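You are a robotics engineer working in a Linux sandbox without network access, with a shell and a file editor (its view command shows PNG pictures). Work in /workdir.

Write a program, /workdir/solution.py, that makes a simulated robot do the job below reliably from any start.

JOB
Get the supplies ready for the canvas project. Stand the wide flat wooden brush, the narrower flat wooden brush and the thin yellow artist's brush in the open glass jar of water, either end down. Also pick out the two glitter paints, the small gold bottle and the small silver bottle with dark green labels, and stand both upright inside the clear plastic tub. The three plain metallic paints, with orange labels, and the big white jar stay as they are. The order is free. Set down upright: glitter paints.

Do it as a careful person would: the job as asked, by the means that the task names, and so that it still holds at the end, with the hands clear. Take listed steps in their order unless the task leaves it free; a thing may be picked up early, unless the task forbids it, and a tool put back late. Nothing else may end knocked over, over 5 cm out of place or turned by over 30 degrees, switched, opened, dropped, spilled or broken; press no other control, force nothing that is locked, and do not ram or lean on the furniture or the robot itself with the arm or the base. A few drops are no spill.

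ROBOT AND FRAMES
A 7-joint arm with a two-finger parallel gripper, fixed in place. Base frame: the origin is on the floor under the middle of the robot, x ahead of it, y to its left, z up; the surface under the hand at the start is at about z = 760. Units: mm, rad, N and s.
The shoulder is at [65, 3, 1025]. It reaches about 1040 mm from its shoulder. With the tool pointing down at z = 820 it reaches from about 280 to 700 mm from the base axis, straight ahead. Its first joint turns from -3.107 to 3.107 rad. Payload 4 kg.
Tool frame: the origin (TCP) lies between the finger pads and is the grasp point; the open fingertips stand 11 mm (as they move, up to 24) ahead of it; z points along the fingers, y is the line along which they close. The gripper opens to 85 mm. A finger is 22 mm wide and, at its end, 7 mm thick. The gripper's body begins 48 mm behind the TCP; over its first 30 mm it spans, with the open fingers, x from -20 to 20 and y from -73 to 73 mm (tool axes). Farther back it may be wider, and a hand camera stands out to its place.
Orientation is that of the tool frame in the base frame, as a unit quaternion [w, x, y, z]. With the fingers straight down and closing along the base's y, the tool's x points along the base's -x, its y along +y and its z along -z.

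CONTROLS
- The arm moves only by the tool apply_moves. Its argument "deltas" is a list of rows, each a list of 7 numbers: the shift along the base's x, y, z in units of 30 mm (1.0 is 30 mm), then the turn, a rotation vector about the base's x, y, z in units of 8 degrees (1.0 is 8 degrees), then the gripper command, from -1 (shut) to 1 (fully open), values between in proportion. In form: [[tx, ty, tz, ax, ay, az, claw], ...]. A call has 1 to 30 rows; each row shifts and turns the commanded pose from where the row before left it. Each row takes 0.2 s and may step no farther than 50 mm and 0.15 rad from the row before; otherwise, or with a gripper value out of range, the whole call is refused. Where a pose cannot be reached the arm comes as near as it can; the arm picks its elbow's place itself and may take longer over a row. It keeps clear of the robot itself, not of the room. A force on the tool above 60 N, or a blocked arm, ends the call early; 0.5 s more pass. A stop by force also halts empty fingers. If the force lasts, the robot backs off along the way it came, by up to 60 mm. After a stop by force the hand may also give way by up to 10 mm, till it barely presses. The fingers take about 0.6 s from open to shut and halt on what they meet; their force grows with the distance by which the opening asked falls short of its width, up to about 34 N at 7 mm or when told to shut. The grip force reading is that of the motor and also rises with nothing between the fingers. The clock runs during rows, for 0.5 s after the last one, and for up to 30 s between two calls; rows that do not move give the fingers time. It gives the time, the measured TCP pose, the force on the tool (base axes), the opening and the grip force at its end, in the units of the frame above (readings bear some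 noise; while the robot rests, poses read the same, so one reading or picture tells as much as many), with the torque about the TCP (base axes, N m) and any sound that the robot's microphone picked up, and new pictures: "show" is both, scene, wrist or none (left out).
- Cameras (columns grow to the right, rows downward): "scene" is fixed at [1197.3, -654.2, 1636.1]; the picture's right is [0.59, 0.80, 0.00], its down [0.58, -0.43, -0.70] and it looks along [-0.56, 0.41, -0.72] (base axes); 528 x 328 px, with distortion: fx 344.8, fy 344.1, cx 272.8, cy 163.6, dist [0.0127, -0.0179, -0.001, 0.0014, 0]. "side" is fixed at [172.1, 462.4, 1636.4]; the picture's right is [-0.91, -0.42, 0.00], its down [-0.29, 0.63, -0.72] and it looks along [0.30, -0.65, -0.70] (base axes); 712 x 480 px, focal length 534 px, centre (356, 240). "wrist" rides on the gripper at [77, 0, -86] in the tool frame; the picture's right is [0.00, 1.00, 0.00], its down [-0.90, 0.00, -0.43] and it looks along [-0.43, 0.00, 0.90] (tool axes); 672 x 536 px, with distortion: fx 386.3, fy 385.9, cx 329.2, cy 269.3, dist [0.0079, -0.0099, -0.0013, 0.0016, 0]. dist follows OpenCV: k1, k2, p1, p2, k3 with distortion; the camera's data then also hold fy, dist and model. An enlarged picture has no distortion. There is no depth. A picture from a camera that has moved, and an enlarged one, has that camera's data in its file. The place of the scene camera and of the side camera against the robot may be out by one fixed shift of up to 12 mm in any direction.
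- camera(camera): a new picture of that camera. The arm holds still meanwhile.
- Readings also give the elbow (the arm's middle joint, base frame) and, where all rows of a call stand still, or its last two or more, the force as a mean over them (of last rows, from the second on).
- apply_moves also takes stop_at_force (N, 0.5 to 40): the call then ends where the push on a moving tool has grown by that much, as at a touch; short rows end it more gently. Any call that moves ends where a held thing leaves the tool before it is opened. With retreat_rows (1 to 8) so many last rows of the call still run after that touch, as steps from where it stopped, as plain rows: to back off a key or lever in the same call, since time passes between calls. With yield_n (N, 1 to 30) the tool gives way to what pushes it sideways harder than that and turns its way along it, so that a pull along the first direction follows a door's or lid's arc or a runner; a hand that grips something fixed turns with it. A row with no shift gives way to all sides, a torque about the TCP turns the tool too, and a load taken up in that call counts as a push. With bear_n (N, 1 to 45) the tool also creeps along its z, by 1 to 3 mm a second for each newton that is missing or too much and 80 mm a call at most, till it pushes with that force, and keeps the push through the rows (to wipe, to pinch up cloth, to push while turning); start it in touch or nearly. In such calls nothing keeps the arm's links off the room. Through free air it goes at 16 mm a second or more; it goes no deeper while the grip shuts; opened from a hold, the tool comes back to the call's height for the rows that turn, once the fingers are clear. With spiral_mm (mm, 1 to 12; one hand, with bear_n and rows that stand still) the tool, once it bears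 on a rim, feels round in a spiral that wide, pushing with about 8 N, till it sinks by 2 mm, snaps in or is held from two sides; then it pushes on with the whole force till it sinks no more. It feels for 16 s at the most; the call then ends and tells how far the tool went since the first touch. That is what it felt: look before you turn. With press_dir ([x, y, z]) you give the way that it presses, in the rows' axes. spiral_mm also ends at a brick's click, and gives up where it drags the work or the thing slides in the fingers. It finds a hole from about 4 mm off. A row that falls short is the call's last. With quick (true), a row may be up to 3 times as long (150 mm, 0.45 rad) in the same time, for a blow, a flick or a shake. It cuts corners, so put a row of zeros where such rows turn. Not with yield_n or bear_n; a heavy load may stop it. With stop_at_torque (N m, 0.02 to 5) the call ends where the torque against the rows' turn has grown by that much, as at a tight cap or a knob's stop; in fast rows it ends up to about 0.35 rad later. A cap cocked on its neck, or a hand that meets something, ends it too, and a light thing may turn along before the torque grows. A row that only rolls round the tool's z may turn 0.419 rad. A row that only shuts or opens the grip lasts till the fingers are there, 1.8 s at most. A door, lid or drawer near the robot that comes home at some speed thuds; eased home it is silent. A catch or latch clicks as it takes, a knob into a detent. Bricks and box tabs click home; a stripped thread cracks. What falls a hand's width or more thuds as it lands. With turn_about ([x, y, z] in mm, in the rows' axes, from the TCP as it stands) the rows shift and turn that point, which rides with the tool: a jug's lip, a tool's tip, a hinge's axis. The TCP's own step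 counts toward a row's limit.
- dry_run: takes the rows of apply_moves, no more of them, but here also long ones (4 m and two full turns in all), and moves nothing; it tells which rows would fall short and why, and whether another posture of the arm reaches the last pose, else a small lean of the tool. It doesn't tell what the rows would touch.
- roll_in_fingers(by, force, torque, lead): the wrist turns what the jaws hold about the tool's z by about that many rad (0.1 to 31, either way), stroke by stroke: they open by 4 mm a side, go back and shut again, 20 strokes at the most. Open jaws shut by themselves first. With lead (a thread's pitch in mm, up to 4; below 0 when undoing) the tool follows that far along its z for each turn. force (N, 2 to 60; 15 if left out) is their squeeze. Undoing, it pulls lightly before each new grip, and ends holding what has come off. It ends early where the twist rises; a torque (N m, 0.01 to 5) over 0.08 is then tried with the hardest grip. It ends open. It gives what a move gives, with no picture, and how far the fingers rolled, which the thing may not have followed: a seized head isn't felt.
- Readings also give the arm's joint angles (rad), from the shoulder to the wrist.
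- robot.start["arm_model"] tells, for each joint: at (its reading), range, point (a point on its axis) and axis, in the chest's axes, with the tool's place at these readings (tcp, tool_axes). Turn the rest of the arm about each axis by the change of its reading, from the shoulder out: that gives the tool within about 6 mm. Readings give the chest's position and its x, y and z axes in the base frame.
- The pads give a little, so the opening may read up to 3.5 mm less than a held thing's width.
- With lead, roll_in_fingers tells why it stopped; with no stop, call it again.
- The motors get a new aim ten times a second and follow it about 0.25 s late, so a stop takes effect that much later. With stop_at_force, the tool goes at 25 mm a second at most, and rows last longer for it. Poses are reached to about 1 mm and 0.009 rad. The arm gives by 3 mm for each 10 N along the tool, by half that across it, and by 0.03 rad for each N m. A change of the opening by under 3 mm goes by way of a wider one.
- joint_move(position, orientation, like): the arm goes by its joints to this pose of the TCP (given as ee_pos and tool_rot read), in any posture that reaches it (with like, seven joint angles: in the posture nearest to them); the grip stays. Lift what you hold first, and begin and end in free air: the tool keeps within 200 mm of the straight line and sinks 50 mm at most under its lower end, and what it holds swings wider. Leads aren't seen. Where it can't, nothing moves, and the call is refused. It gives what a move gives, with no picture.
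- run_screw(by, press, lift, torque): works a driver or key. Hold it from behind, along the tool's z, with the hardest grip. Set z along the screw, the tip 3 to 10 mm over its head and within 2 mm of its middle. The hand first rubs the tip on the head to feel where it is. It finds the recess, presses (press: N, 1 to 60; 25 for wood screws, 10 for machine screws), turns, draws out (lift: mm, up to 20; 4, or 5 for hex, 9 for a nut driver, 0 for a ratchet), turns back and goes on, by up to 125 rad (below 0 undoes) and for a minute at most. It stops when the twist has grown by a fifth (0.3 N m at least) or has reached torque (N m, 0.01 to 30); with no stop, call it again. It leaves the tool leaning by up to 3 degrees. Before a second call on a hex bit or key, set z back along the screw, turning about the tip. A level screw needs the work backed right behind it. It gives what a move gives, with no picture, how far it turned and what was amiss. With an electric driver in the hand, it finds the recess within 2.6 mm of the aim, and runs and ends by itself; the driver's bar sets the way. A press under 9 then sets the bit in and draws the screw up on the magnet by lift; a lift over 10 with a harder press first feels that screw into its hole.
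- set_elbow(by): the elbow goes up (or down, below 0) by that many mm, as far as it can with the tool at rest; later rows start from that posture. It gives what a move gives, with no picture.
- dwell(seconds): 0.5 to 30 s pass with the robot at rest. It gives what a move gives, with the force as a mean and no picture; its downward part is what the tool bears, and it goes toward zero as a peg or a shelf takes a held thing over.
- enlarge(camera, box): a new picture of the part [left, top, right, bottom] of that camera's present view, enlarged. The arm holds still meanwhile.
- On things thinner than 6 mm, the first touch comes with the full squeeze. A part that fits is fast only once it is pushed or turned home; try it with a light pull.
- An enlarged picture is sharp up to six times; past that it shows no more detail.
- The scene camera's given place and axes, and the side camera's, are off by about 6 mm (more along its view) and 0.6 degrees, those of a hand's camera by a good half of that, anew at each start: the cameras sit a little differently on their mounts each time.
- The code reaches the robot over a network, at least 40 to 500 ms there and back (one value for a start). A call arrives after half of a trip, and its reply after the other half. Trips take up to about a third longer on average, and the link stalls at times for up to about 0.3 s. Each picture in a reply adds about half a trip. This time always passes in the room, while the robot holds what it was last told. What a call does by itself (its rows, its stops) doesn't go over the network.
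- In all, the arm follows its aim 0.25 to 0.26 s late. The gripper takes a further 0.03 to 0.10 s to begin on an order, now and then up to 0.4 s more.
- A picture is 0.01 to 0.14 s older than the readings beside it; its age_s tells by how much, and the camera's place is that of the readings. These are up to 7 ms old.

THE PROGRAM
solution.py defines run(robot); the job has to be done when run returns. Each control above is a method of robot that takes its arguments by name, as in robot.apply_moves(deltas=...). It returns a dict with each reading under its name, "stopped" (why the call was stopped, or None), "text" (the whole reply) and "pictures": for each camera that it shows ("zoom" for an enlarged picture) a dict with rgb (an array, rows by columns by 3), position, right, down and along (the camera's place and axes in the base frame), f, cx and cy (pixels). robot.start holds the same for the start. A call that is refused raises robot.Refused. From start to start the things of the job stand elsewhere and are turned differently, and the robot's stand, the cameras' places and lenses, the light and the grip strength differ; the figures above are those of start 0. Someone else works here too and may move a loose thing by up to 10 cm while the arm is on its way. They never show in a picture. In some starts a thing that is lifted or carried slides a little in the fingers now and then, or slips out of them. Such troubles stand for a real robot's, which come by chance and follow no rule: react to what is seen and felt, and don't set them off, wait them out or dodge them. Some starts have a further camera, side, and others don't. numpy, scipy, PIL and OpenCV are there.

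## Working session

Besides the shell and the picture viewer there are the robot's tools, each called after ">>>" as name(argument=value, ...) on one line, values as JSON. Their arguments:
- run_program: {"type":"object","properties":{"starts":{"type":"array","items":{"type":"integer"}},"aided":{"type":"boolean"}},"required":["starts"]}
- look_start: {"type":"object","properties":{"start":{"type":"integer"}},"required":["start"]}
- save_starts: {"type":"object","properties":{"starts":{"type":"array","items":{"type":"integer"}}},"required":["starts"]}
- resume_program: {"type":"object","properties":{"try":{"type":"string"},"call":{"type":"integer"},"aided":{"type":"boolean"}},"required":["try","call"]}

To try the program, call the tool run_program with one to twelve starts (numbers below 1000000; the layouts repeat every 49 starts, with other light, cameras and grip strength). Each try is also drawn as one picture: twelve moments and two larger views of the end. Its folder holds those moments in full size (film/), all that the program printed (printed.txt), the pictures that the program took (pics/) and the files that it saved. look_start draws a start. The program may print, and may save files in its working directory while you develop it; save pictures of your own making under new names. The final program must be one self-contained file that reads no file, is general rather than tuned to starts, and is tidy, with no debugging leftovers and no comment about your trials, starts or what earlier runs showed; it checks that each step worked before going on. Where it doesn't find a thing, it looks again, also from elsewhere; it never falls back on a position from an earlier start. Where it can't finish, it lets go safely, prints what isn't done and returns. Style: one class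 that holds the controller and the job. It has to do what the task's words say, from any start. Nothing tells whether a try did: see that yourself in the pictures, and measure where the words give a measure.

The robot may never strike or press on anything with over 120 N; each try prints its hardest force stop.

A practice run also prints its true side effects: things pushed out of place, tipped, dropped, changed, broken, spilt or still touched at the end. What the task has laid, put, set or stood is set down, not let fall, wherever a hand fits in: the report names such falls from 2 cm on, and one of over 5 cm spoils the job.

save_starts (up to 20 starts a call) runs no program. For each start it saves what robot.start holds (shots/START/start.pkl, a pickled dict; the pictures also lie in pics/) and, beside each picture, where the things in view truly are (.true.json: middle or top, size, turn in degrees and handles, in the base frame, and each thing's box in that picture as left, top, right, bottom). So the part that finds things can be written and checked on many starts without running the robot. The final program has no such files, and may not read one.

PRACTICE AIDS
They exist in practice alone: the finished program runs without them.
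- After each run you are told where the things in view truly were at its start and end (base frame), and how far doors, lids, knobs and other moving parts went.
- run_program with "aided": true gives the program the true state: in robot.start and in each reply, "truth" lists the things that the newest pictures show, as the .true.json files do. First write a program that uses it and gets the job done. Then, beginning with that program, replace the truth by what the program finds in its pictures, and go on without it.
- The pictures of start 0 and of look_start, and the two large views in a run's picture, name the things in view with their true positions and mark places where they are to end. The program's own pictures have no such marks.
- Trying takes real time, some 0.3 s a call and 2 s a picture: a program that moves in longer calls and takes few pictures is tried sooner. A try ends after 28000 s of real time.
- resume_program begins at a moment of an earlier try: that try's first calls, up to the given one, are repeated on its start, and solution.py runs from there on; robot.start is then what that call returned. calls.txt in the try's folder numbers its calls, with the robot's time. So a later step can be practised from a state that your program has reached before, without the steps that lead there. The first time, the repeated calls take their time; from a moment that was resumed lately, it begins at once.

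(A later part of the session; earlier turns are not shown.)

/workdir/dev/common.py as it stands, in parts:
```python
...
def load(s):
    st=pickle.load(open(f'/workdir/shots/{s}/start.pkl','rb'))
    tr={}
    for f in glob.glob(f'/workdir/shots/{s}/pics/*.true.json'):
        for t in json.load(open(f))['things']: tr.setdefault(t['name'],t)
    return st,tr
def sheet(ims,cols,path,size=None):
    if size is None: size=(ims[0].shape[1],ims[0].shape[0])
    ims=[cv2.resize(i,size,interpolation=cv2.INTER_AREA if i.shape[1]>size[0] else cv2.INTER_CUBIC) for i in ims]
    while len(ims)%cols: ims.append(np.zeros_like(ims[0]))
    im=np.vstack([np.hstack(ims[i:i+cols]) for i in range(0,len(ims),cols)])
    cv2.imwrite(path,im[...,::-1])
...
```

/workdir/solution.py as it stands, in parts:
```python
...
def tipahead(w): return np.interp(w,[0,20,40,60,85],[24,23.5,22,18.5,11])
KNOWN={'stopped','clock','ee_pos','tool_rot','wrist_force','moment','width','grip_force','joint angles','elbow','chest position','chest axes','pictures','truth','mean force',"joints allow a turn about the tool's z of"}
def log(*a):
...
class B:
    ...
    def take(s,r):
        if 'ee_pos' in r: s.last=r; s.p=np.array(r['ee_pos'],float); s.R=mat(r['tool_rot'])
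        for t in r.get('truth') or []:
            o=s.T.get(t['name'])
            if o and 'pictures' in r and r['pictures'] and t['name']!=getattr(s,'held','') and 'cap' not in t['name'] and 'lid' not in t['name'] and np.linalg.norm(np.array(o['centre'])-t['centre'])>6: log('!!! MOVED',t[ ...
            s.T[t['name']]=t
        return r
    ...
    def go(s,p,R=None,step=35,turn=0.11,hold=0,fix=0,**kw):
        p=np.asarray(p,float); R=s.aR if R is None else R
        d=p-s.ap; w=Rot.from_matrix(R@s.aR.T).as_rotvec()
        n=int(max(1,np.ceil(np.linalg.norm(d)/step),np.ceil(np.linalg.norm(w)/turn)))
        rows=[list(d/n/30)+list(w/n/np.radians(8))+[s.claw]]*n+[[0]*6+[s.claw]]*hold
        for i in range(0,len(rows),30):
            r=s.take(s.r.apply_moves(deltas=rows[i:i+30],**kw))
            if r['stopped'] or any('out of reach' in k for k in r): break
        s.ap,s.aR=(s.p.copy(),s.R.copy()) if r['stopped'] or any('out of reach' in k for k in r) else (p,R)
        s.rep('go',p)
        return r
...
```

```bash
cd /workdir; cat dev/exp3.py; cat dev/common.py; cat dev/sh.py
```

```text
def aim(eye,target,az=None,roll=0.0):
    d=unit(np.asarray(target,float)-eye); R=frame(np.arctan2(d[1],d[0]) if az is None else az,np.arcsin(-d[2]),roll)@Rot.from_rotvec([0,rad(25.4),0]).as_matrix()
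    return np.asarray(eye,float)-R@CAM,R
def hand(w):
    t=tipahead(w); P=[]
    for sg in (1,-1):
        for z,o,x in [(t,7,11),(t-10,7,11),(t-19,9,11),(t-28,17,12),(t-38,21,14),(t-50,26,20),(t-62,30,20)]:
            P+=[(a,sg*(w/2+c),z) for a in (-x,0,x) for c in (0,o/2,o)]
    for z in (-48,-63,-78): P+=[(a,c,z) for a in (-20,20) for c in np.linspace(-68,68,13)]
    for z in (-80,-100,-130,-160): P+=[(42*np.cos(a),42*np.sin(a),z) for a in np.arange(0,6.28,0.35)]
    return np.array(P)
def clear(P,obs):
    m=1e9
    for c,r,h in obs: m=min(m,np.maximum(np.linalg.norm(P[:,:2]-c[:2],axis=1)-r,P[:,2]-h).min())
    return m
def run(robot):
    b=B(robot); log(robot.start['joint angles'])
    st=np.array(b.T['round display stand']['centre']); az=np.arctan2(st[1],st[0]); f,l=hd(az),hd(az+np.pi/2); s0=st*[1,1,0]
    jar=np.array(b.T['rinsing jar']['centre']); ja=np.arctan2(jar[1],jar[0])
    def shot(tag,eye,target,az=None,zoom=None):
        b.go(*aim(eye,target,az)); c=b.pic(); log('SHOT',tag); out={'tag':tag,'pic':c,'p':b.p,'R':b.R,'w':b.last['width'],'T':dict(b.T)}
        if zoom is not None: out['zoom']=b.pic('wrist',boxat(c,*zoom))
        shots.append(out)
    shots=[]
    b.jm(*aim(f*560+UP*1250,f*561+UP*760,az),[az,0.1,0,1.3,0,1.3,0])
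    shot('over',f*560+UP*1250,f*561+UP*760,az)
    j0=jar*[1,1,0]
    shot('jar0',j0+hd(ja)*20+UP*1130,j0+hd(ja)*21+UP*800,ja); shot('jar1',j0+hd(ja+1.57)*130+UP*1130,j0+UP*800,ja-1.0)
    shot('br0',s0-f*250-l*90+UP*1060,s0-f*249-l*90+UP*760,az); shot('br1',s0-f*230+l*30+UP*1060,s0-f*229+l*30+UP*760,az)
    shot('st0',s0-f*140+l*150+UP*1130,s0-f*10+l*30+UP*860,az-0.5,(s0+UP*870,190)); shot('st1',s0-f*90+UP*1170,s0-f*10+UP*860,az,(s0+UP*870,190)); shot('st2',s0-f*140-l*150+UP*1130,s0-f*10-l*30+UP*860,az+0.5,(s0+UP*870,190))
    pickle.dump(shots,open('shots.pkl','wb'))
    yaw0=rad(b.T['round display stand']['yaw']+90); Y=Rot.from_rotvec(UP*yaw0).as_matrix()
    for k,n in enumerate(['silver glitter paint bottle','gold glitter paint bottle']):
      for attempt in range(3):
        b.held=''
        b.go(f*760+UP*1050,frame(az,rad(45)))
        t=b.tell(n); c=np.array(t['centre'])
        if t['tilt']>20: break
        tub=np.array(b.T['clear mixing tub']['centre'])
        obs=[(s0+Y@[57,26,0],62,958),(tub,71,888)]
        for o in [s0+Y@[7,-56,0],s0+Y@[-18,-102,0],s0+Y@[30,-110,0],np.array(b.T[['gold','silver'][k]+' glitter paint bottle']['centre'])]: obs+=[(o,17.5,893),(o,14.5,922)]
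        g=c+UP*43; best=(-1e9,)
        for d in range(-70,71,10):
          for pitch in range(30,71,5):
            R=frame(np.arctan2(c[1],c[0])+rad(d),rad(pitch)); tcp=g-R[:,2]*13
            if ease(tcp+UP*90,R)<0.07: continue
            cl=clear(tcp+hand(38)@R.T,obs); sc=min(cl,8)+pitch*0.03-abs(d)*0.02
            if sc>best[0]: best=(sc,cl,d,pitch,R,tcp)
        _,cl,d,pitch,R,tcp=best; log('plan',cl,d,pitch)
        b.grip(38); b.go(tcp+UP*90,R); b.tell(n); b.go(tcp+UP*35,R,step=10); t2=b.tell(n)
        if np.linalg.norm(np.array(t2['centre'])-t['centre'])>2: b.go(b.p+UP*60); continue
        b.go(tcp,R,step=5,stop_at_force=3); b.held=n; b.grip(0); b.tell(n); b.go(tcp+UP*85,R,step=15); b.tell(n)
        if b.last['width']<3: continue
        tub=np.array(b.T['clear mixing tub']['centre']); g2=tub+f*[22,-22][k]; g2[2]=g[2]
        R2=frame(az,rad(pitch)); b.go(g2-R2[:,2]*13+UP*85,R2,step=15); b.tell(n)
        if b.last['width']<3: continue
        g2[:2]+=(np.array(b.T['clear mixing tub']['centre'])-tub)[:2]; b.go(g2-R2[:,2]*13+UP*85)
        b.go(g2-R2[:,2]*13+UP*18,R2,step=10,stop_at_force=4)
        if not b.last['stopped']: b.go(g2-R2[:,2]*13-UP*10,R2,step=3,stop_at_force=2)
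        b.tell(n); b.grip(40); b.held=''; b.go(b.p+UP*80); b.tell(n); break
    home=f*600+UP*1040; Rh=frame(az,rad(80),np.pi)
    b.go(home,frame(az,rad(80))); b.go(home,frame(az,rad(80),-1.6)); b.go(home,Rh)
    for k,(n,width,L,s,op) in enumerate([('wide chip brush',20,97,-50,32),('narrow chip brush',20,97,-50,32),('yellow artist brush',7,90,-45,26)]):
      for attempt in range(3):
        b.held=''
        t=b.tell(n); y=rad(t['yaw']); pit=rad(26) if t['centre'][2]>790 else 0; a=hd(y)*np.cos(pit)+UP*np.sin(pit); left=hd(y+np.pi/2)
        if abs((y-az+np.pi)%(2*np.pi)-np.pi)>1: break
        R=frame(y,rad(58 if pit else 75),np.pi); g=np.array(t['centre'])+a*s
        if k==1 and attempt==0:
            top=np.array(t['centre'])-a*35-left*2-R[:,2]*28
            b.grip(0); b.go(top-R[:,2]*60,R); b.go(top-R[:,2]*8,R,step=10); b.go(top+R[:,2]*6,R,step=2,stop_at_force=1.5); b.held=n
            b.go(b.ap-left*14,step=2,bear_n=3); b.go(b.p-R[:,2]*70); b.grip(32); b.tell(n); b.tell('yellow artist brush'); continue
        depth=tipahead(width)-(11 if pit else 2); tcp=g-R[:,2]*depth
        b.grip(op); b.go(tcp-R[:,2]*60+UP*40,R); b.tell(n); b.go(tcp-R[:,2]*25,R,step=10); t2=b.tell(n)
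        if np.linalg.norm(np.array(t2['centre'])-t['centre'])>2: b.go(b.p+UP*80); continue
        b.go(tcp,R,step=4,stop_at_force=3)
        b.held=n; b.grip(0); t=b.tell(n)
        foot=(np.array(t['centre'])+a*L-b.p)@b.R
        b.go(b.p+UP*60,step=15); b.tell(n)
        if b.last['width']>3: b.go(f*520+UP*1060); b.tell(n)
        if b.last['width']<3: b.go(home,Rh); continue
        jar=np.array(b.T['rinsing jar']['centre']); ja=np.arctan2(jar[1],jar[0])
        lean=rad(14); pitch=rad(32 if pit else 15)-pit+lean
        opts=[(ease(jar+UP*95,frame(ja+d,pitch)),ja+d) for d in rad(np.arange(-100,1,10))]
        u=max(opts)[1]; R=frame(u,pitch); off=[-10,-18,-22][k]
        tip=np.array([jar[0],jar[1],765])+hd(u)*off; hover=tip-R@foot+UP*140
        b.go(hover-hd(u)*70+UP*10,frame(u,rad(60))); b.tell(n)
        if b.last['width']<3: b.go(home,Rh); continue
        b.go(hover-hd(u)*50,R); b.tell(n,'scene'); b.tell(n)
        if b.last['width']<3: b.go(home,Rh); continue
        jar2=np.array(b.T['rinsing jar']['centre']); tip[:2]+=(jar2-jar)[:2]
        b.go(tip-R@foot+UP*140,R); b.go(tip-R@foot+UP*20,R,step=8,stop_at_force=2)
        if not b.last['stopped']: b.go(tip-R@foot-UP*12,R,step=3,stop_at_force=2)
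        b.tell(n); b.grip(width+14); b.held=''; b.go(b.p-R[:,2]*70,step=15); b.go(b.p+UP*130); b.grip(85); b.tell(n)
        j0=jar2*[1,1,0]; shot('in%d'%k,j0-hd(u)*90+UP*1140,j0+UP*860,u); shot('in%db'%k,j0-hd(u)*60+hd(u+1.57)*110+UP*1140,j0+UP*860,u-0.6); b.tell('rinsing jar')
        b.go(home+UP*30,Rh); break
    pickle.dump(shots,open('shots.pkl','wb'))
import pickle, json, numpy as np, cv2, glob, os
def load(s):
    st=pickle.load(open(f'/workdir/shots/{s}/start.pkl','rb'))
    tr={}
    for f in glob.glob(f'/workdir/shots/{s}/pics/*.true.json'):
        for t in json.load(open(f))['things']: tr.setdefault(t['name'],t)
    return st,tr
def sheet(ims,cols,path,size=None):
    if size is None: size=(ims[0].shape[1],ims[0].shape[0])
    ims=[cv2.resize(i,size,interpolation=cv2.INTER_AREA if i.shape[1]>size[0] else cv2.INTER_CUBIC) for i in ims]
    while len(ims)%cols: ims.append(np.zeros_like(ims[0]))
    im=np.vstack([np.hstack(ims[i:i+cols]) for i in range(0,len(ims),cols)])
    cv2.imwrite(path,im[...,::-1])
def pic(run,i):
    d=glob.glob(f'/workdir/runs/{run}*')[0]; f=glob.glob(f'{d}/pics/{int(i):03d}_*.png')[0]
    c=json.load(open(f[:-4]+'.json')); c={k:(np.array(v) if isinstance(v,list) else v) for k,v in c.items()}
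    c['rgb']=cv2.imread(f)[...,::-1].copy(); return c
def proj(c,P):
    d=np.asarray(P,float)-c['position']; z=d@c['along']; x=(d@c['right'])/z; y=(d@c['down'])/z
    if 'dist' in c:
        k1,k2,p1,p2,k3=c['dist']; r=x*x+y*y; g=1+k1*r+k2*r*r
        x,y=x*g+2*p1*x*y+p2*(r+2*x*x),y*g+p1*(r+2*y*y)+2*p2*x*y
    return np.stack([c['cx']+c['f']*x,c['cy']+c.get('fy',c['f'])*y],-1)
def rect(c,o,a,b,ra,rb,s):
    A=np.arange(ra[0],ra[1],1/s); B=np.arange(rb[0],rb[1],1/s)
    P=np.asarray(o,float)+A[None,:,None]*np.asarray(a)+B[:,None,None]*np.asarray(b)
    u=proj(c,P).astype(np.float32); im=cv2.remap(c['rgb'],u[...,0],u[...,1],cv2.INTER_CUBIC)
    for v in range(int(np.ceil(ra[0]/10))*10,ra[1],10):
        x=int((v-ra[0])*s); cv2.line(im,(x,0),(x,6),(255,0,0),1); cv2.putText(im,str(v),(x-8,18),0,0.33,(255,0,0),1)
        for w in range(int(np.ceil(rb[0]/10))*10,rb[1],10): cv2.circle(im,(x,int((w-rb[0])*s)),1,(0,0,255),-1)
    for v in range(int(np.ceil(rb[0]/10))*10,rb[1],10):
        y=int((v-rb[0])*s); cv2.putText(im,str(v),(0,y+3),0,0.33,(255,0,0),1)
    return im
import sys,glob
from common import *
# usage: sh.py rundir cols w h ids...
d=sys.argv[1]; d=glob.glob(f'/workdir/runs/{d}*')[0]
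cols,w,h=map(int,sys.argv[2:5]); ims=[]
for i in sys.argv[5:]:
    f=glob.glob(f'{d}/pics/{int(i):03d}_*.png')[0] if i.isdigit() else glob.glob(f'{d}/{i}')[0]
    im=cv2.imread(f)[...,::-1]; s=min(w/im.shape[1],h/im.shape[0])
    im=cv2.resize(im,None,fx=s,fy=s,interpolation=cv2.INTER_AREA if s<1 else cv2.INTER_CUBIC); o=np.zeros((h,w,3),np.uint8); o[:im.shape[0],:im.shape[1]]=im[:h,:w]
    cv2.putText(o,i[-12:],(4,16),0,0.55,(255,255,0),2); ims.append(o)
sheet(ims,cols,'/workdir/dev/a.png')
```

View /workdir/start0/pics/000_scene.png

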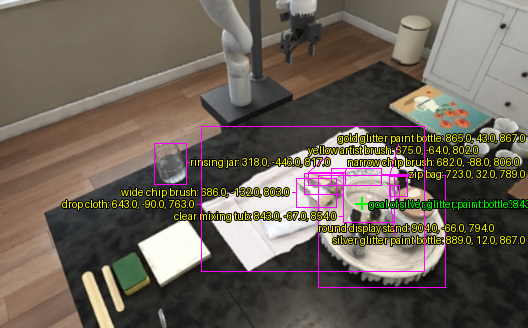

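View /workdir/start0/pics/000_wrist.png

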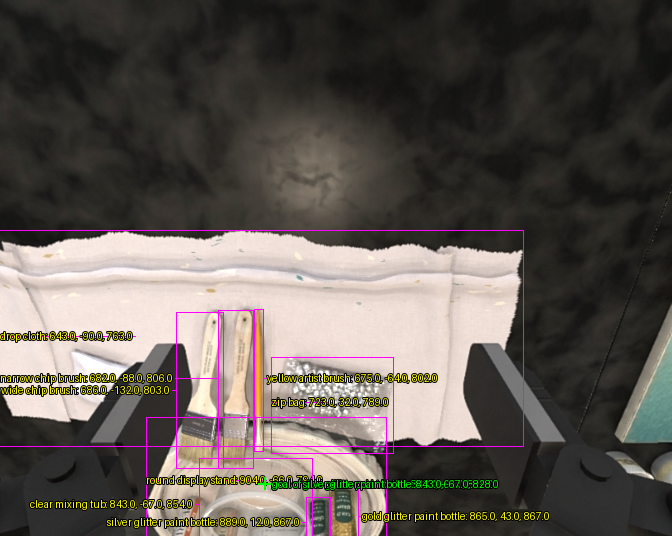

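View /workdir/start0/pics/000_side.png

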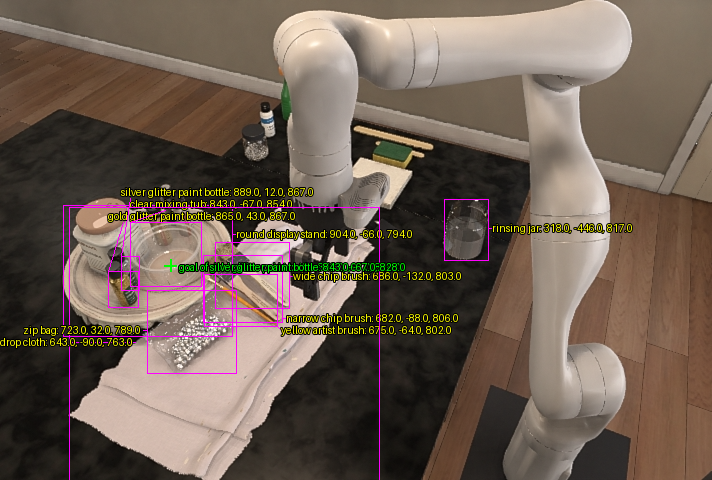

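```bash
cd /workdir/dev; python3 -c "
import pickle,cv2,numpy as np
from common import *
S=pickle.load(open('../runs/009_start51/shots.pkl','rb'))
print([s['tag'] for s in S])
ims=[s['pic']['rgb'].copy() for s in S[:9]]
sheet(ims,3,'a.png',(600,478))
for n,t in S[-1]['T'].items(): print(n,{k:v for k,v in t.items() if k not in ('name',)})
" | cut -c1-330
```

```text
['over', 'jar0', 'jar1', 'br0', 'br1', 'st0', 'st1', 'st2', 'in0', 'in0b', 'in1', 'in1b', 'in2', 'in2b']
wide chip brush {'centre': [255.0, -77.0, 764.0], 'size': [194.0, 48.0, 8.0], 'yaw': 64.0, 'tilt': 0, 'foot_top_z': [759.0, 769.0]}
rinsing jar {'centre': [310.0, -271.0, 817.0], 'size': [88.0, 88.0, 115.0], 'yaw': -60.0, 'tilt': 0, 'foot_top_z': [760.0, 875.0]}
round display stand {'centre': [904.0, 34.0, 794.0], 'size': [347.0, 347.0, 68.0], 'yaw': -90.0, 'tilt': 0, 'foot_top_z': [760.0, 828.0]}
narrow chip brush {'centre': [388.0, -163.0, 764.0], 'size': [194.0, 33.0, 8.0], 'yaw': 28.0, 'tilt': 0, 'foot_top_z': [759.0, 769.0]}
yellow artist brush {'centre': [400.0, -150.0, 771.0], 'size': [180.0, 9.0, 8.0], 'yaw': 51.0, 'tilt': 89, 'foot_top_z': [763.0, 780.0]}
gold glitter paint bottle {'centre': [818.0, 32.0, 871.0], 'size': [35.0, 35.0, 92.0], 'yaw': 52.0, 'tilt': 0, 'foot_top_z': [825.0, 917.0]}
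clear mixing tub {'centre': [838.0, 38.0, 854.0], 'size': [138.0, 141.0, 66.0], 'yaw': -95.0, 'tilt': 0, 'foot_top_z': [821.0, 887.0]}
silver glitter paint bottle {'centre': [833.0, 64.0, 868.0], 'size': [35.0, 35.0, 92.0], 'yaw': -51.0, 'tilt': 46, 'foot_top_z': [821.0, 915.0]}
drop cloth {'centre': [643.0, 9.0, 763.0], 'corners': [[832.0, 362.0, 761.0], [514.0, 356.0, 761.0], [490.0, -334.0, 761.0], [780.0, -341.0, 761.0]], 'top_z': 782.0}
zip bag {'centre': [723.0, 132.0, 789.0], 'corners': [[783.0, 197.0, 824.0], [706.0, 216.0, 762.0], [667.0, 66.0, 762.0], [731.0, 51.0, 832.0]], 'top_z': 832.0}
silver glitter paint flip lid {'centre': [802.0, 85.0, 905.0], 'handles': [[790.0, 76.0, 902.0]], 'moves': 'turns', 'axis': [-0.36, 0.65, -0.67], 'pivot': [815.0, 93.0, 906.0], 'now': -0.0, 'shut_open': [0.0, 150.0]}
black bottle cap {'centre': [818.0, 32.0, 912.0], 'size': [28.0, 28.0, 15.0], 'yaw': 52.0, 'tilt': 0, 'foot_top_z': [904.0, 920.0]}
pearl paint flip lid {'centre': [885.0, -68.0, 919.0], 'handles': [[871.0, -64.0, 921.0]], 'moves': 'turns', 'axis': [0.24, 0.97, 0.0], 'pivot': [900.0, -72.0, 916.0], 'now': -0.0, 'shut_open': [0.0, 150.0]}
gold paint flip lid {'centre': [912.0, -22.0, 919.0], 'handles': [[899.0, -28.0, 921.0]], 'moves': 'turns', 'axis': [-0.42, 0.91, 0.0], 'pivot': [926.0, -16.0, 916.0], 'now': -0.0, 'shut_open': [0.0, 150.0]}
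small white canvas {'centre': [600.0, -475.0, 768.0], 'size': [152.0, 152.0, 17.0], 'yaw': -90.0, 'tilt': 0, 'foot_top_z': [760.0, 777.0]}
white rag {'centre': [718.0, -151.0, 770.0], 'corners': [[774.0, -90.0, 763.0], [696.0, -89.0, 771.0], [656.0, -214.0, 768.0], [733.0, -235.0, 763.0]], 'top_z': 784.0}
pearl paint bottle {'centre': [886.0, -68.0, 867.0], 'size': [35.0, 35.0, 92.0], 'yaw': -86.0, 'tilt': 0, 'foot_top_z': [821.0, 913.0]}
brown jar lid {'centre': [961.0, 60.0, 945.0], 'size': [95.0, 95.0, 14.0], 'yaw': -89.0, 'tilt': 0, 'foot_top_z': [938.0, 952.0]}
base paint jar {'centre': [961.0, 60.0, 885.0], 'size': [109.0, 102.0, 128.0], 'yaw': -89.0, 'tilt': 0, 'foot_top_z': [821.0, 949.0]}
silver paint flip lid {'centre': [930.0, -85.0, 919.0], 'handles': [[916.0, -81.0, 921.0]], 'moves': 'turns', 'axis': [0.31, 0.95, 0.0], 'pivot': [944.0, -90.0, 916.0], 'now': -0.0, 'shut_open': [0.0, 150.0]}
silver paint bottle {'centre': [930.0, -85.0, 867.0], 'size': [35.0, 35.0, 92.0], 'yaw': -70.0, 'tilt': 0, 'foot_top_z': [821.0, 913.0]}
gold paint bottle {'centre': [911.0, -22.0, 867.0], 'size': [35.0, 35.0, 92.0], 'yaw': -98.0, 'tilt': 0, 'foot_top_z': [821.0, 913.0]}
gold glitter paint flip lid {'centre': [819.0, 32.0, 923.0], 'handles': [[830.0, 23.0, 925.0]], 'moves': 'turns', 'axis': [-0.61, -0.79, 0.0], 'pivot': [807.0, 41.0, 920.0], 'now': -0.0, 'shut_open': [0.0, 150.0]}
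```

View /workdir/dev/a.png

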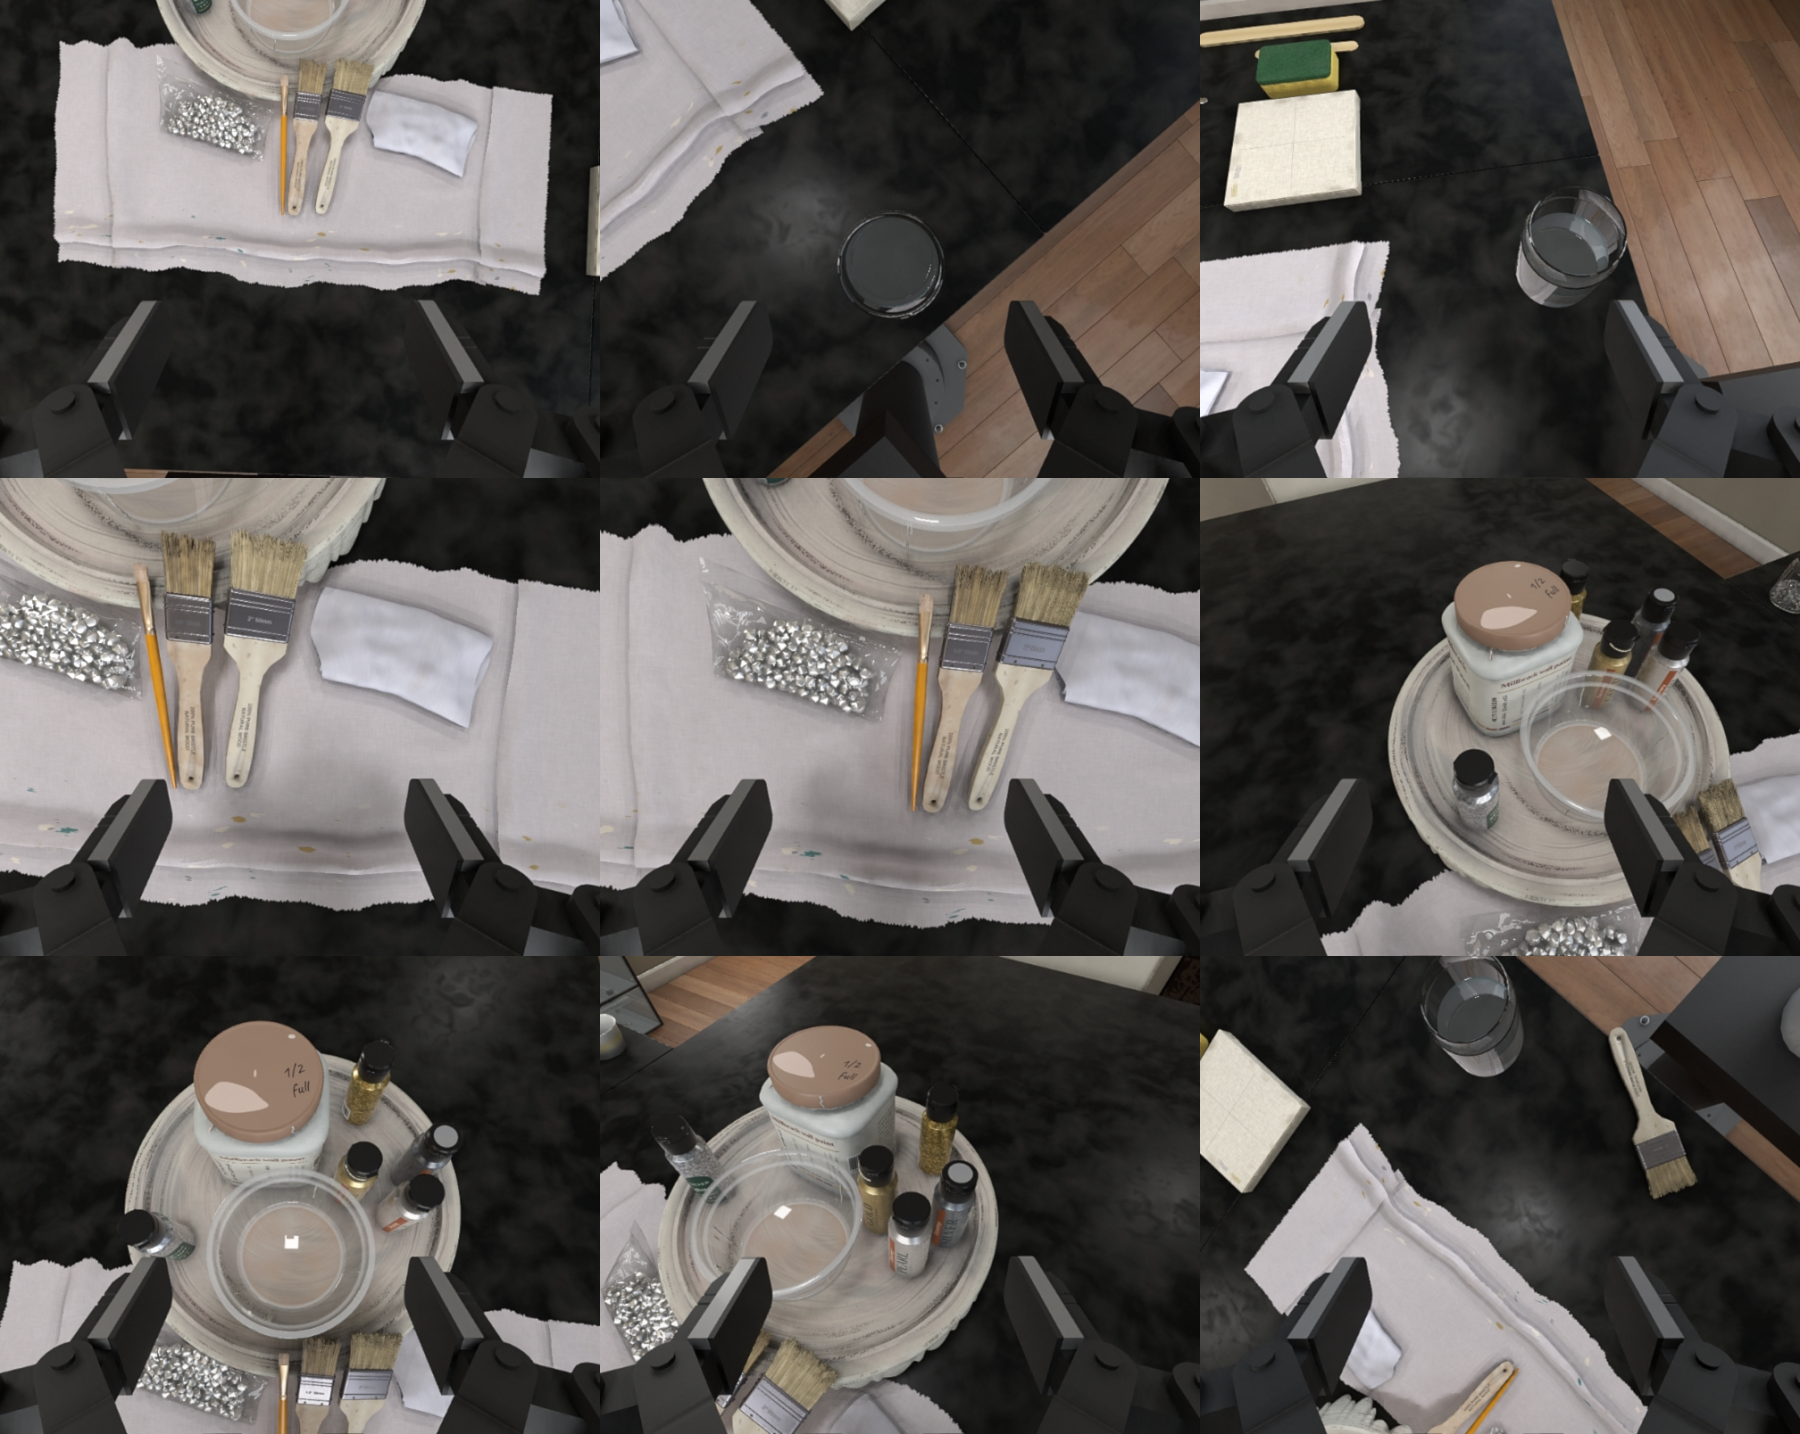

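```bash
cd /workdir; df -h . | tail -1; du -sh runs; ls runs/009_start51/pics | head -8; python3 - <<'E'
import sys; sys.path.insert(0,'dev')
from common import *
for s in range(30):
    st,tr=load(s)
    c=np.array(tr['round display stand']['centre']); yaw=np.radians(tr['round display stand']['yaw']+90); R=np.array([[np.cos(yaw),np.sin(yaw)],[-np.sin(yaw),np.cos(yaw)]])
    rel=lambda n: (np.round(R@(np.array(tr[n]['centre'])-c)[:2]).astype(int).tolist() if n in tr else None)
    print(s,c[:2].astype(int).tolist(),round(np.degrees(yaw)),'jar',tr['rinsing jar']['centre'][:2] if 'rinsing jar' in tr else None,rel('rinsing jar'),'g',rel('gold glitter paint bottle'),'s',rel('silver glitter paint bottle'),'w',rel('wide chip brush'),'y',rel('yellow artist brush'),'tub',rel('clear mixing tub'),'ee',np.round(st['ee_pos']).astype(int).tolist())
E
```

```text
/dev/vda        252G  1.9G   80G   3% /
440M	runs
000_scene.json
000_scene.png
000_side.json
000_side.png
000_wrist.json
000_wrist.png
004_wrist.json
004_wrist.png
0 [904, -66] 0 jar [318.0, -446.0] [-586, -380] g [-39, 109] s [-15, 78] w [-218, -66] y [-229, 2] tub [-61, -1] ee [419, 24, 1099]
1 [904, -116] 0 jar [361.0, -558.0] [-543, -442] g [-39, 109] s [-15, 78] w [-218, -66] y [-229, 2] tub [-61, -1] ee [396, -233, 1142]
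2 [904, 34] 0 jar [310.0, -271.0] [-594, -305] g [99, -69] s [-53, 113] w [-218, -66] y [-229, 2] tub [-61, -1] ee [371, -64, 1193]
3 [904, -16] 0 jar [325.0, -55.0] [-579, -39] g [70, 113] s [-55, 107] w [-218, -66] y [-229, 2] tub [-61, -1] ee [398, 230, 1138]
4 [904, -66] 0 jar [349.0, -206.0] [-555, -140] g [-39, 109] s [-15, 78] w [-218, -66] y [-229, 2] tub [-61, -1] ee [457, -51, 1115]
5 [904, -66] 0 jar [396.0, -360.0] [-508, -294] g [-39, 109] s [-15, 78] w [-218, -66] y [-229, 2] tub [-61, -1] ee [422, -184, 1116]
6 [904, -166] 0 jar [308.0, -458.0] [-596, -292] g [-39, 109] s [-15, 78] w [-218, -66] y [-229, 2] tub [-61, -1] ee [373, 54, 1178]
7 [904, -66] 0 jar [285.0, -217.0] [-619, -151] g [-39, 109] s [-15, 78] w [-218, -66] y [-229, 2] tub [-61, -1] ee [376, -14, 1171]
8 [904, 34] 0 jar [286.0, -331.0] [-618, -365] g [-39, 109] s [-15, 78] w [-218, -66] y [-229, 2] tub [-61, -1] ee [320, 197, 1191]
9 [904, -66] 0 jar [356.0, -137.0] [-548, -71] g [-39, 109] s [-15, 78] w [-218, -66] y [-229, 2] tub [-61, -1] ee [358, 115, 1154]
10 [904, -66] 0 jar [266.0, -420.0] [-638, -354] g [-39, 109] s [-15, 78] w [-218, -66] y [-229, 2] tub [-61, -1] ee [390, 156, 1091]
11 [904, -16] 0 jar [381.0, -14.0] [-523, 2] g [-39, 109] s [-15, 78] w [-218, -66] y [-229, 2] tub [-61, -1] ee [460, -17, 1116]
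12 [904, -66] 0 jar [400.0, -519.0] [-504, -453] g [-39, 109] s [-15, 78] w [-218, -66] y [-229, 2] tub [-61, -1] ee [360, 110, 1172]
13 [904, -116] 0 jar [300.0, -535.0] [-604, -419] g [-39, 109] s [-15, 78] w [-218, -66] y [-229, 2] tub [-61, -1] ee [371, -272, 1130]
14 [904, -16] 0 jar [355.0, -60.0] [-549, -44] g [-39, 109] s [-15, 78] w [-218, -66] y [-229, 2] tub [-61, -1] ee [438, -141, 1128]
15 [904, -66] 0 jar [402.0, -203.0] [-502, -137] g [-39, 109] s [-15, 78] w [-218, -66] y [-229, 2] tub [-61, -1] ee [376, -24, 1152]
16 [904, 134] 0 jar [306.0, -192.0] [-598, -326] g [-76, 105] s [-15, 78] w [-218, -66] y [-229, 2] tub [-61, -1] ee [436, -34, 1103]
17 [904, -66] 0 jar [378.0, -50.0] [-526, 16] g [-39, 109] s [-15, 78] w [-218, -66] y [-229, 2] tub [-61, -1] ee [343, 155, 1179]
18 [904, -66] 0 jar [316.0, -473.0] [-588, -407] g [-39, 109] s [-15, 78] w [-218, -66] y [-229, 2] tub [-61, -1] ee [383, 255, 1140]
19 [904, -66] 0 jar [353.0, -309.0] [-551, -243] g [-39, 109] s [-15, 78] w [-218, -66] y [-229, 2] tub [-61, -1] ee [478, 259, 1086]
20 [904, -116] 0 jar [280.0, -439.0] [-624, -323] g [-39, 109] s [-15, 78] w [-218, -66] y [-229, 2] tub [-61, -1] ee [365, 93, 1136]
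21 [904, -66] 0 jar [293.0, -372.0] [-611, -306] g [-39, 109] s [-15, 78] w [-218, -66] y [-229, 2] tub [-61, -1] ee [286, -373, 1092]
22 [904, -66] 0 jar [340.0, -128.0] [-564, -62] g [-39, 109] s [22, 114] w [-218, -66] y [-229, 2] tub [-61, -1] ee [444, -85, 1120]
23 [904, -66] 0 jar [385.0, -392.0] [-519, -326] g [-39, 109] s [-15, 78] w [-218, -66] y [-229, 2] tub [-61, -1] ee [384, 253, 1158]
24 [904, -66] 0 jar [337.0, -383.0] [-567, -317] g [-39, 109] s [-15, 78] w [-218, -66] y [-229, 2] tub [-61, -1] ee [455, 182, 1157]
25 [904, -66] 0 jar [310.0, -494.0] [-594, -428] g [-39, 109] s [-15, 78] w [-218, -66] y [-229, 2] tub [-61, -1] ee [375, -36, 1162]
26 [628, -650] -45 jar [11.0, -493.0] [-547, -325] g [-38, 109] s [-14, 78] w [-218, -66] y [-229, 1] tub [-60, -1] ee [187, -327, 1155]
27 [904, -66] 0 jar [337.0, -373.0] [-567, -307] g [-39, 109] s [-15, 78] w [-218, -66] y [-229, 2] tub [-61, -1] ee [367, 80, 1161]
28 [904, 34] 0 jar [262.0, -399.0] [-642, -433] g [-39, 109] s [-15, 78] w [-218, -66] y [-229, 2] tub [-61, -1] ee [420, 187, 1179]
29 [904, -16] 0 jar [308.0, -166.0] [-596, -150] g [-39, 109] s [-15, 78] w [-218, -66] y [-229, 2] tub [-61, -1] ee [315, 206, 1194]
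```

```bash
cd /workdir; cat > dev/exp4.py <<'E'
import numpy as np, cv2, pickle
from scipy.spatial.transform import Rotation as Rot
UP=np.array([0,0,1.]); rad=np.radians
def unit(v): v=np.asarray(v,float); return v/np.linalg.norm(v)
def hd(az): return np.array([np.cos(az),np.sin(az),0])
def frame(az,pitch):
    z=hd(az)*np.cos(pitch)-UP*np.sin(pitch); x=hd(az)*np.sin(pitch)+UP*np.cos(pitch)
    return np.column_stack([x,np.cross(z,x),z])
def quat(R):
    q=Rot.from_matrix(R).as_quat(); return [q[3],q[0],q[1],q[2]]
def mat(q): return Rot.from_quat([q[1],q[2],q[3],q[0]]).as_matrix()
def P(p,az,pitch): return np.array([*p,az,pitch],float)
def sh(q,d): return q+np.r_[d,0,0]
def bearing(p): return np.arctan2(p[1],p[0])
CAM=np.array([77.,0,-86]); SH=np.array([62,0,1025.])
def tipahead(w): return np.interp(w,[0,20,40,60,85],[24,23.5,22,18.5,11])
KNOWN={'stopped','clock','ee_pos','tool_rot','wrist_force','moment','width','grip_force','joint angles','elbow','chest position','chest axes','pictures','truth','mean force',"joints allow a turn about the tool's z of"}
def log(*a):
    with open('log.txt','a') as f: print(*a,file=f)
def proj(c,P):
    d=np.asarray(P,float)-c['position']; z=d@c['along']
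    return np.stack([c['cx']+c['f']*(d@c['right'])/z,c['cy']+c.get('fy',c['f'])*(d@c['down'])/z],-1)
def boxat(c,P,half):
    u=proj(c,P); h=half*c['f']/((np.asarray(P)-c['position'])@c['along']); return [u[0]-h,u[1]-h*.75,u[0]+h,u[1]+h*.75]
def ease(p,R):
    w=p-309.5*R[:,2]-SH; d=np.linalg.norm(w)
    if d>722 or d<290: return -1
    a=np.arccos((421**2+d*d-314**2)/(2*421*d)); u=w/d; up=unit(UP-u*u[2]); e=421*(np.cos(a)*u+np.sin(a)*up)
    return min(1.95-np.arccos(unit(w-e)@R[:,2]),(722-d)/100,(d-290)/150)
def aim(eye,target,az=None):
    d=np.asarray(target,float)-eye; az=bearing(d) if az is None else az
    pitch=np.arctan2(-d[2],d@hd(az))-rad(25.4)
    return P(eye-frame(az,pitch)@CAM,az,pitch)
def hand(w):
    t=tipahead(w); Q=[]
    for sg in (1,-1):
        for z,o,x in [(t,7,11),(t-10,7,11),(t-19,9,11),(t-28,17,12),(t-38,21,14),(t-50,26,20),(t-62,30,20)]:
            Q+=[(a,sg*(w/2+c),z) for a in (-x,0,x) for c in (0,o/2,o)]
    for z in (-48,-63,-78): Q+=[(a,c,z) for a in (-20,20) for c in np.linspace(-68,68,13)]
    for z in (-80,-100,-130,-160): Q+=[(42*np.cos(a),42*np.sin(a),z) for a in np.arange(0,6.28,0.35)]
    return np.array(Q)
def clear(Q,obs):
    m=1e9
    for c,r,h in obs: m=min(m,np.maximum(np.linalg.norm(Q[:,:2]-c[:2],axis=1)-r,Q[:,2]-h).min())
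    return m
class B:
    def __init__(s,robot):
        s.r=robot; s.T={}; s.held=''; s.take(robot.start); s.claw=1.0; s.shots=[]; s.cams=robot.start['pictures']
        for k,c in s.cams.items(): s.keep('start_'+k,c,robot.start)
    def keep(s,tag,c,r):
        c=dict(c); c['png']=cv2.imencode('.png',c.pop('rgb'))[1]
        s.shots.append({'tag':tag,'pic':c,'p':s.p,'R':s.R,'w':s.last['width'],'T':dict(s.T),'seen':[t['name'] for t in r.get('truth') or []],'held':s.held,'t':s.last['clock']})
    def take(s,r):
        if 'ee_pos' in r: s.last=r; s.p=np.array(r['ee_pos'],float); s.R=mat(r['tool_rot'])
        for t in r.get('truth') or []:
            o=s.T.get(t['name'])
            if o and r.get('pictures') and t['name']!=s.held and 'cap' not in t['name'] and 'lid' not in t['name'] and np.linalg.norm(np.array(o['centre'])-t['centre'])>6: log('!!! MOVED',t['name'],o['centre'],t['centre'],o.get('yaw'),t.get('yaw'),t.get('tilt'),'tcp',s.p)
            s.T[t['name']]=t
        return r
    def jm(s,q):
        a=bearing(q); rel=q[3]-a
        like=[a,0.2,0,1.3,0,1.3,rel] if abs(rel)<2.3 else [a-0.3,0.3,0.4,1.5,-0.2,1.3,-2.6]
        r=s.take(s.r.joint_move(position=list(map(float,q[:3])),orientation=list(map(float,quat(frame(*q[3:])))),like=list(map(float,like)))); s.q=q.copy(); s.cR=frame(*q[3:]); s.rep('jm',q)
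    def rep(s,tag,q):
        r=s.last; log(tag,np.round(q[:3],1),np.round(np.degrees(q[3:])),'->',np.round(s.p-q[:3],1),'q',np.round(r['joint angles'],1),'w',r['width'],'g',r['grip_force'],'F',r['wrist_force'],'t',r['clock'],(r['stopped'] or '')[:60],[ (k,v) for k,v in r.items() if k not in KNOWN and k!='text'] or '')
    def go(s,*qs,step=35,turn=0.11,**kw):
        rows=[]; a=s.q; R=s.cR
        for q in qs:
            n=int(max(1,np.ceil(np.linalg.norm((q-a)[:3])/step),np.ceil(np.linalg.norm((q-a)[3:])/turn)))
            for i in range(1,n+1):
                R2=frame(*(a+(q-a)*i/n)[3:]); rows.append(list((q-a)[:3]/n/30)+list(Rot.from_matrix(R2@R.T).as_rotvec()/rad(8))+[s.claw]); R=R2
            a=q
        for i in range(0,len(rows),30):
            r=s.take(s.r.apply_moves(deltas=rows[i:i+30],**kw)); bad=r['stopped'] or any('out of reach' in k for k in r)
            if bad: break
        s.rep('go',a)
        if bad:
            y=s.R[:,1]; az=np.arctan2(y[0],-y[1]) if frame(0,0)[1,1]<0 else np.arctan2(-y[0],y[1]); az=s.q[3]+(az-s.q[3]+np.pi)%(2*np.pi)-np.pi
            s.q=P(s.p,az,np.arctan2(-s.R[2,2],s.R[:,2]@hd(az))); s.cR=s.R.copy()
        else: s.q,s.cR=a.copy(),R
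        return not bad
    def travel(s,q,z=1040,**kw):
        a=s.q.copy(); b=q.copy(); a[2]=max(a[2],z); b[2]=max(b[2],z); qs=[a]
        for t in (0.25,0.5,0.75):
            m=a+(b-a)*t; m[:2]=hd(bearing(a)+(bearing(b)-bearing(a))*t)[:2]*(np.hypot(*a[:2])*(1-t)+np.hypot(*b[:2])*t); qs.append(m)
        return s.go(*qs,b,q,**kw)
    def grip(s,w,n=3):
        s.claw=float(np.clip(w/42.5-1,-1,1)); r=s.take(s.r.apply_moves(deltas=[[0]*6+[s.claw]]*n)); s.rep('grip %d'%w,s.q); return r
    def pic(s,tag,cam='wrist',at=None):
        if at is None: r=s.take(s.r.camera(camera=cam)); c=r['pictures'][cam]; s.cams[cam]=c
        else:
            h,w=s.cams[cam]['rgb'].shape[:2]; box=[int(np.clip(b,0,m)) for b,m in zip(boxat(s.cams[cam],*at),(w,h,w,h))]
            if box[2]-box[0]<20 or box[3]-box[1]<20: return
            r=s.take(s.r.enlarge(camera=cam,box=box)); c=r['pictures']['zoom']
        s.keep(tag,c,r); return c
    def tell(s,n,tag):
        s.pic(tag); t=s.T[n]; log('   TRUE',tag,n,t['centre'],t['yaw'],t['tilt'],t['foot_top_z'],'in tool',np.round((np.array(t['centre'])-s.p)@s.R,1),'' if n in s.shots[-1]['seen'] else 'UNSEEN'); return t
    def shot(s,tag,eye,target,az=None,zoom=None):
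        s.travel(aim(eye,target,az)); s.pic(tag)
        if zoom is not None: s.pic(tag+'_zoom','wrist',zoom)
def run(robot):
    b=B(robot)
    try: job(b)
    finally: pickle.dump(b.shots,open('shots.pkl','wb'))
def job(b):
    C=lambda n: np.array(b.T[n]['centre'])
    for i,a in enumerate(rad([0,-40,-80])):
        q=aim(hd(a)*450+UP*1340,hd(a)*590+UP*760,a)
        b.jm(q) if i==0 else b.travel(q); b.pic('scan%d'%i)
    st=C('round display stand'); az=bearing(st); f,l=hd(az),hd(az+np.pi/2); s0=st*[1,1,0]
    j0=C('rinsing jar')*[1,1,0]; ja=bearing(j0)
    b.shot('jar0',j0+hd(ja)*60+UP*1150,j0+UP*800,ja); b.shot('jar1',j0+hd(ja)*60+hd(ja+1.57)*130+UP*1150,j0+UP*800,ja-1.5)
    b.shot('st2',s0-f*140-l*150+UP*1130,s0-f*10-l*30+UP*860,az+0.5,(s0+UP*870,190)); b.shot('st1',s0-f*90+UP*1170,s0-f*10+UP*860,az,(s0+UP*870,190)); b.shot('st0',s0-f*140+l*150+UP*1130,s0-f*10+l*30+UP*860,az-0.5,(s0+UP*870,190))
    b.shot('br1',s0-f*240+l*60+UP*1080,s0-f*239+l*60+UP*760,az); b.shot('br0',s0-f*240-l*100+UP*1080,s0-f*239-l*100+UP*760,az)
    for k,(n,width,L,s,op) in enumerate([('wide chip brush',20,97,-50,32),('narrow chip brush',20,97,-50,32),('yellow artist brush',7,90,-45,26)]):
      dragged=False
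      for attempt in range(4):
        b.held=''; t=b.T[n]; c=C(n); ca=bearing(c); y=rad(t['yaw']); y=ca+(y-ca+np.pi)%(2*np.pi)-np.pi
        if t['foot_top_z'][1]>900 or t['centre'][2]<700: break
        ha=y-np.pi if y>ca-0.6 else y+np.pi
        b.travel(aim(c*[1,1,0]-hd(y)*130+UP*1060,c,ha),1100); t=b.tell(n,'look%d'%k); y=rad(t['yaw']); c=C(n)
        pit=np.arcsin(np.clip((t['foot_top_z'][1]-t['foot_top_z'][0]-10)/(2*L),0,1)) if t['centre'][2]<790 else rad(26); a=hd(y)*np.cos(pit)+UP*np.sin(pit); left=hd(y+np.pi/2)
        pitch=rad(96)+pit; R=frame(ha,pitch); z=R[:,2]; g=c+a*s
        if k==1 and not dragged and np.linalg.norm(C('yellow artist brush')-c)<30:
            top=P(c-a*35-left*2-z*28,ha,pitch); dragged=True
            b.grip(0); b.go(sh(top,-z*60)); b.pic('predrag'); b.go(sh(top,-z*8),step=10); b.go(sh(top,z*6),step=2,stop_at_force=2); b.held=n
            b.go(sh(b.q,-left*14),step=2,bear_n=3); b.go(sh(b.q,-z*70)); b.grip(32); b.tell(n,'dragged'); continue
        tcp=P(g-z*(tipahead(width)-(11 if pit>0.2 else 2)),ha,pitch)
        b.grip(op); b.go(sh(tcp,-z*60+UP*40)); b.tell(n,'pre%d'%k); b.go(sh(tcp,-z*30),step=10); t2=b.tell(n,'near%d'%k)
        if np.linalg.norm(C(n)-c)>2: continue
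        b.go(tcp,step=4,stop_at_force=3)
        b.held=n; b.grip(0); t=b.tell(n,'gripped%d'%k)
        foot=(C(n)+a*L-b.p)@b.R
        b.go(sh(b.q,UP*60),step=15); b.tell(n,'lifted%d'%k)
        if b.last['width']<3: b.grip(85); continue
        jar=C('rinsing jar'); ja=bearing(jar); pitch=rad(20)
        u=max((ease(jar+UP*95,frame(ja+d,pitch)),ja+d) for d in rad(np.arange(-100,1,10)))[1]; R=frame(u,pitch); off=[-10,-18,-22][k]
        tip=np.array([jar[0],jar[1],765])+hd(u)*off; hover=P(tip-R@foot+UP*140,u,pitch)
        b.travel(P(hover[:3]-hd(u)*70+UP*10,u,rad(60)),1060); b.tell(n,'jarlook%d'%k)
        if b.last['width']<3: b.grip(85); b.pic('lost','scene'); continue
        tip[:2]+=(C('rinsing jar')-jar)[:2]; jar=C('rinsing jar'); low=P(tip-R@foot,u,pitch)
        b.go(sh(low,UP*140-hd(u)*50),sh(low,UP*140)); b.tell(n,'hover%d'%k)
        for cam in ('scene','side'):
            if cam in b.cams: b.pic('hover%d_%s'%(k,cam),cam,(jar+UP*100,260))
        if b.last['width']<3: b.grip(85); continue
        low[:2]+=(C('rinsing jar')-jar)[:2]; jar=C('rinsing jar')
        b.go(sh(low,UP*140))
        if b.go(sh(low,UP*20),step=8,stop_at_force=2): b.go(sh(low,-UP*12),step=3,stop_at_force=2)
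        b.tell(n,'down%d'%k); b.pic('down%d_scene'%k,'scene',(jar+UP*50,200))
        b.grip(width+14); b.held=''; b.go(sh(b.q,-R[:,2]*70),step=15); b.go(sh(b.q,UP*130)); b.grip(85)
        j0=jar*[1,1,0]; b.shot('in%d'%k,j0-hd(u)*90+UP*1160,j0+UP*860,u); b.shot('in%db'%k,j0-hd(u)*20+hd(u+1.57)*120+UP*1160,j0+UP*860,u-0.6); b.tell(n,'x'); b.shots.pop()
        break
    Y=Rot.from_rotvec(UP*rad(b.T['round display stand']['yaw']+90)).as_matrix()
    names=sorted(['silver glitter paint bottle','gold glitter paint bottle'],key=lambda n:-np.hypot(*C(n)[:2]))
    b.travel(P(f*700+UP*1100,az,rad(50)),1100)
    for k,n in enumerate(names):
      for attempt in range(3):
        b.held=''
        b.shot('st1_%d'%k,s0-f*90+UP*1170,s0-f*10+UP*860,az); t=b.T[n]; c=C(n)
        if t['tilt']>20: break
        tub=C('clear mixing tub')
        obs=[(s0+Y@[57,26,0],62,958),(tub,71,888)]
        for o in [s0+Y@[7,-56,0],s0+Y@[-18,-102,0],s0+Y@[30,-110,0],C(names[1-k])]: obs+=[(o,17.5,893),(o,14.5,925)]
        g=c+UP*43; best=(-1e9,)
        for d in range(-70,71,10):
          for pitch in range(30,71,5):
            R=frame(bearing(c)+rad(d),rad(pitch)); tcp=g-R[:,2]*13
            if ease(tcp+UP*110,R)<0.07: continue
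            cl=clear(tcp+hand(38)@R.T,obs); sc=min(cl,8)+pitch*0.03-abs(d)*0.02
            if sc>best[0]: best=(sc,cl,d,pitch,R,tcp)
        _,cl,d,pitch,R,tcp=best; log('plan',cl,d,pitch); tcp=P(tcp,bearing(c)+rad(d),rad(pitch))
        b.grip(38); b.travel(sh(tcp,UP*90),1020); b.tell(n,'bpre%d'%k); b.go(sh(tcp,UP*35),step=10); b.tell(n,'bnear%d'%k)
        if np.linalg.norm(C(n)-c)>2: continue
        g2=tub+f*[22,-22][k]; g2[2]=g[2]
        path=c+(g2-c)*np.linspace(0,1,30)[:,None]; lift=max(h for o,r,h in obs+[(tub,200,888)] if np.linalg.norm((path-o)[:,:2],axis=1).min()<r+26)+14-821
        b.go(tcp,step=5,stop_at_force=3); b.held=n; b.grip(0); b.tell(n,'bgripped%d'%k); b.go(sh(tcp,UP*lift),step=15); b.tell(n,'blifted%d'%k)
        if b.last['width']<3: b.grip(85); continue
        put=P(g2-frame(az,rad(pitch))[:,2]*13,az,rad(pitch)); b.go(sh(put,UP*lift),step=15); b.tell(n,'bover%d'%k)
        if b.last['width']<3: b.grip(85); continue
        put[:2]+=(C('clear mixing tub')-tub)[:2]; b.go(sh(put,UP*lift))
        if b.go(sh(put,UP*18),step=10,stop_at_force=4): b.go(sh(put,-UP*10),step=3,stop_at_force=2)
        b.tell(n,'bdown%d'%k); b.grip(40); b.held=''; b.go(sh(b.q,UP*80)); b.tell(n,'bleft%d'%k); b.grip(85); break
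    b.shot('end1',s0-f*90+UP*1170,s0-f*10+UP*860,az); b.shot('end0',s0-f*140+l*150+UP*1130,s0-f*10+l*30+UP*860,az-0.5)
E
cp dev/exp4.py solution.py; python3 -c "
import solution as s, numpy as np
print(s.frame(0,0), s.frame(np.pi,np.pi/2).round(2))"
```

```text
[[ 0.  0.  1.]
 [ 0. -1.  0.]
 [ 1.  0.  0.]] [[-1.  0. -0.]
 [ 0.  1.  0.]
 [ 0.  0. -1.]]
```

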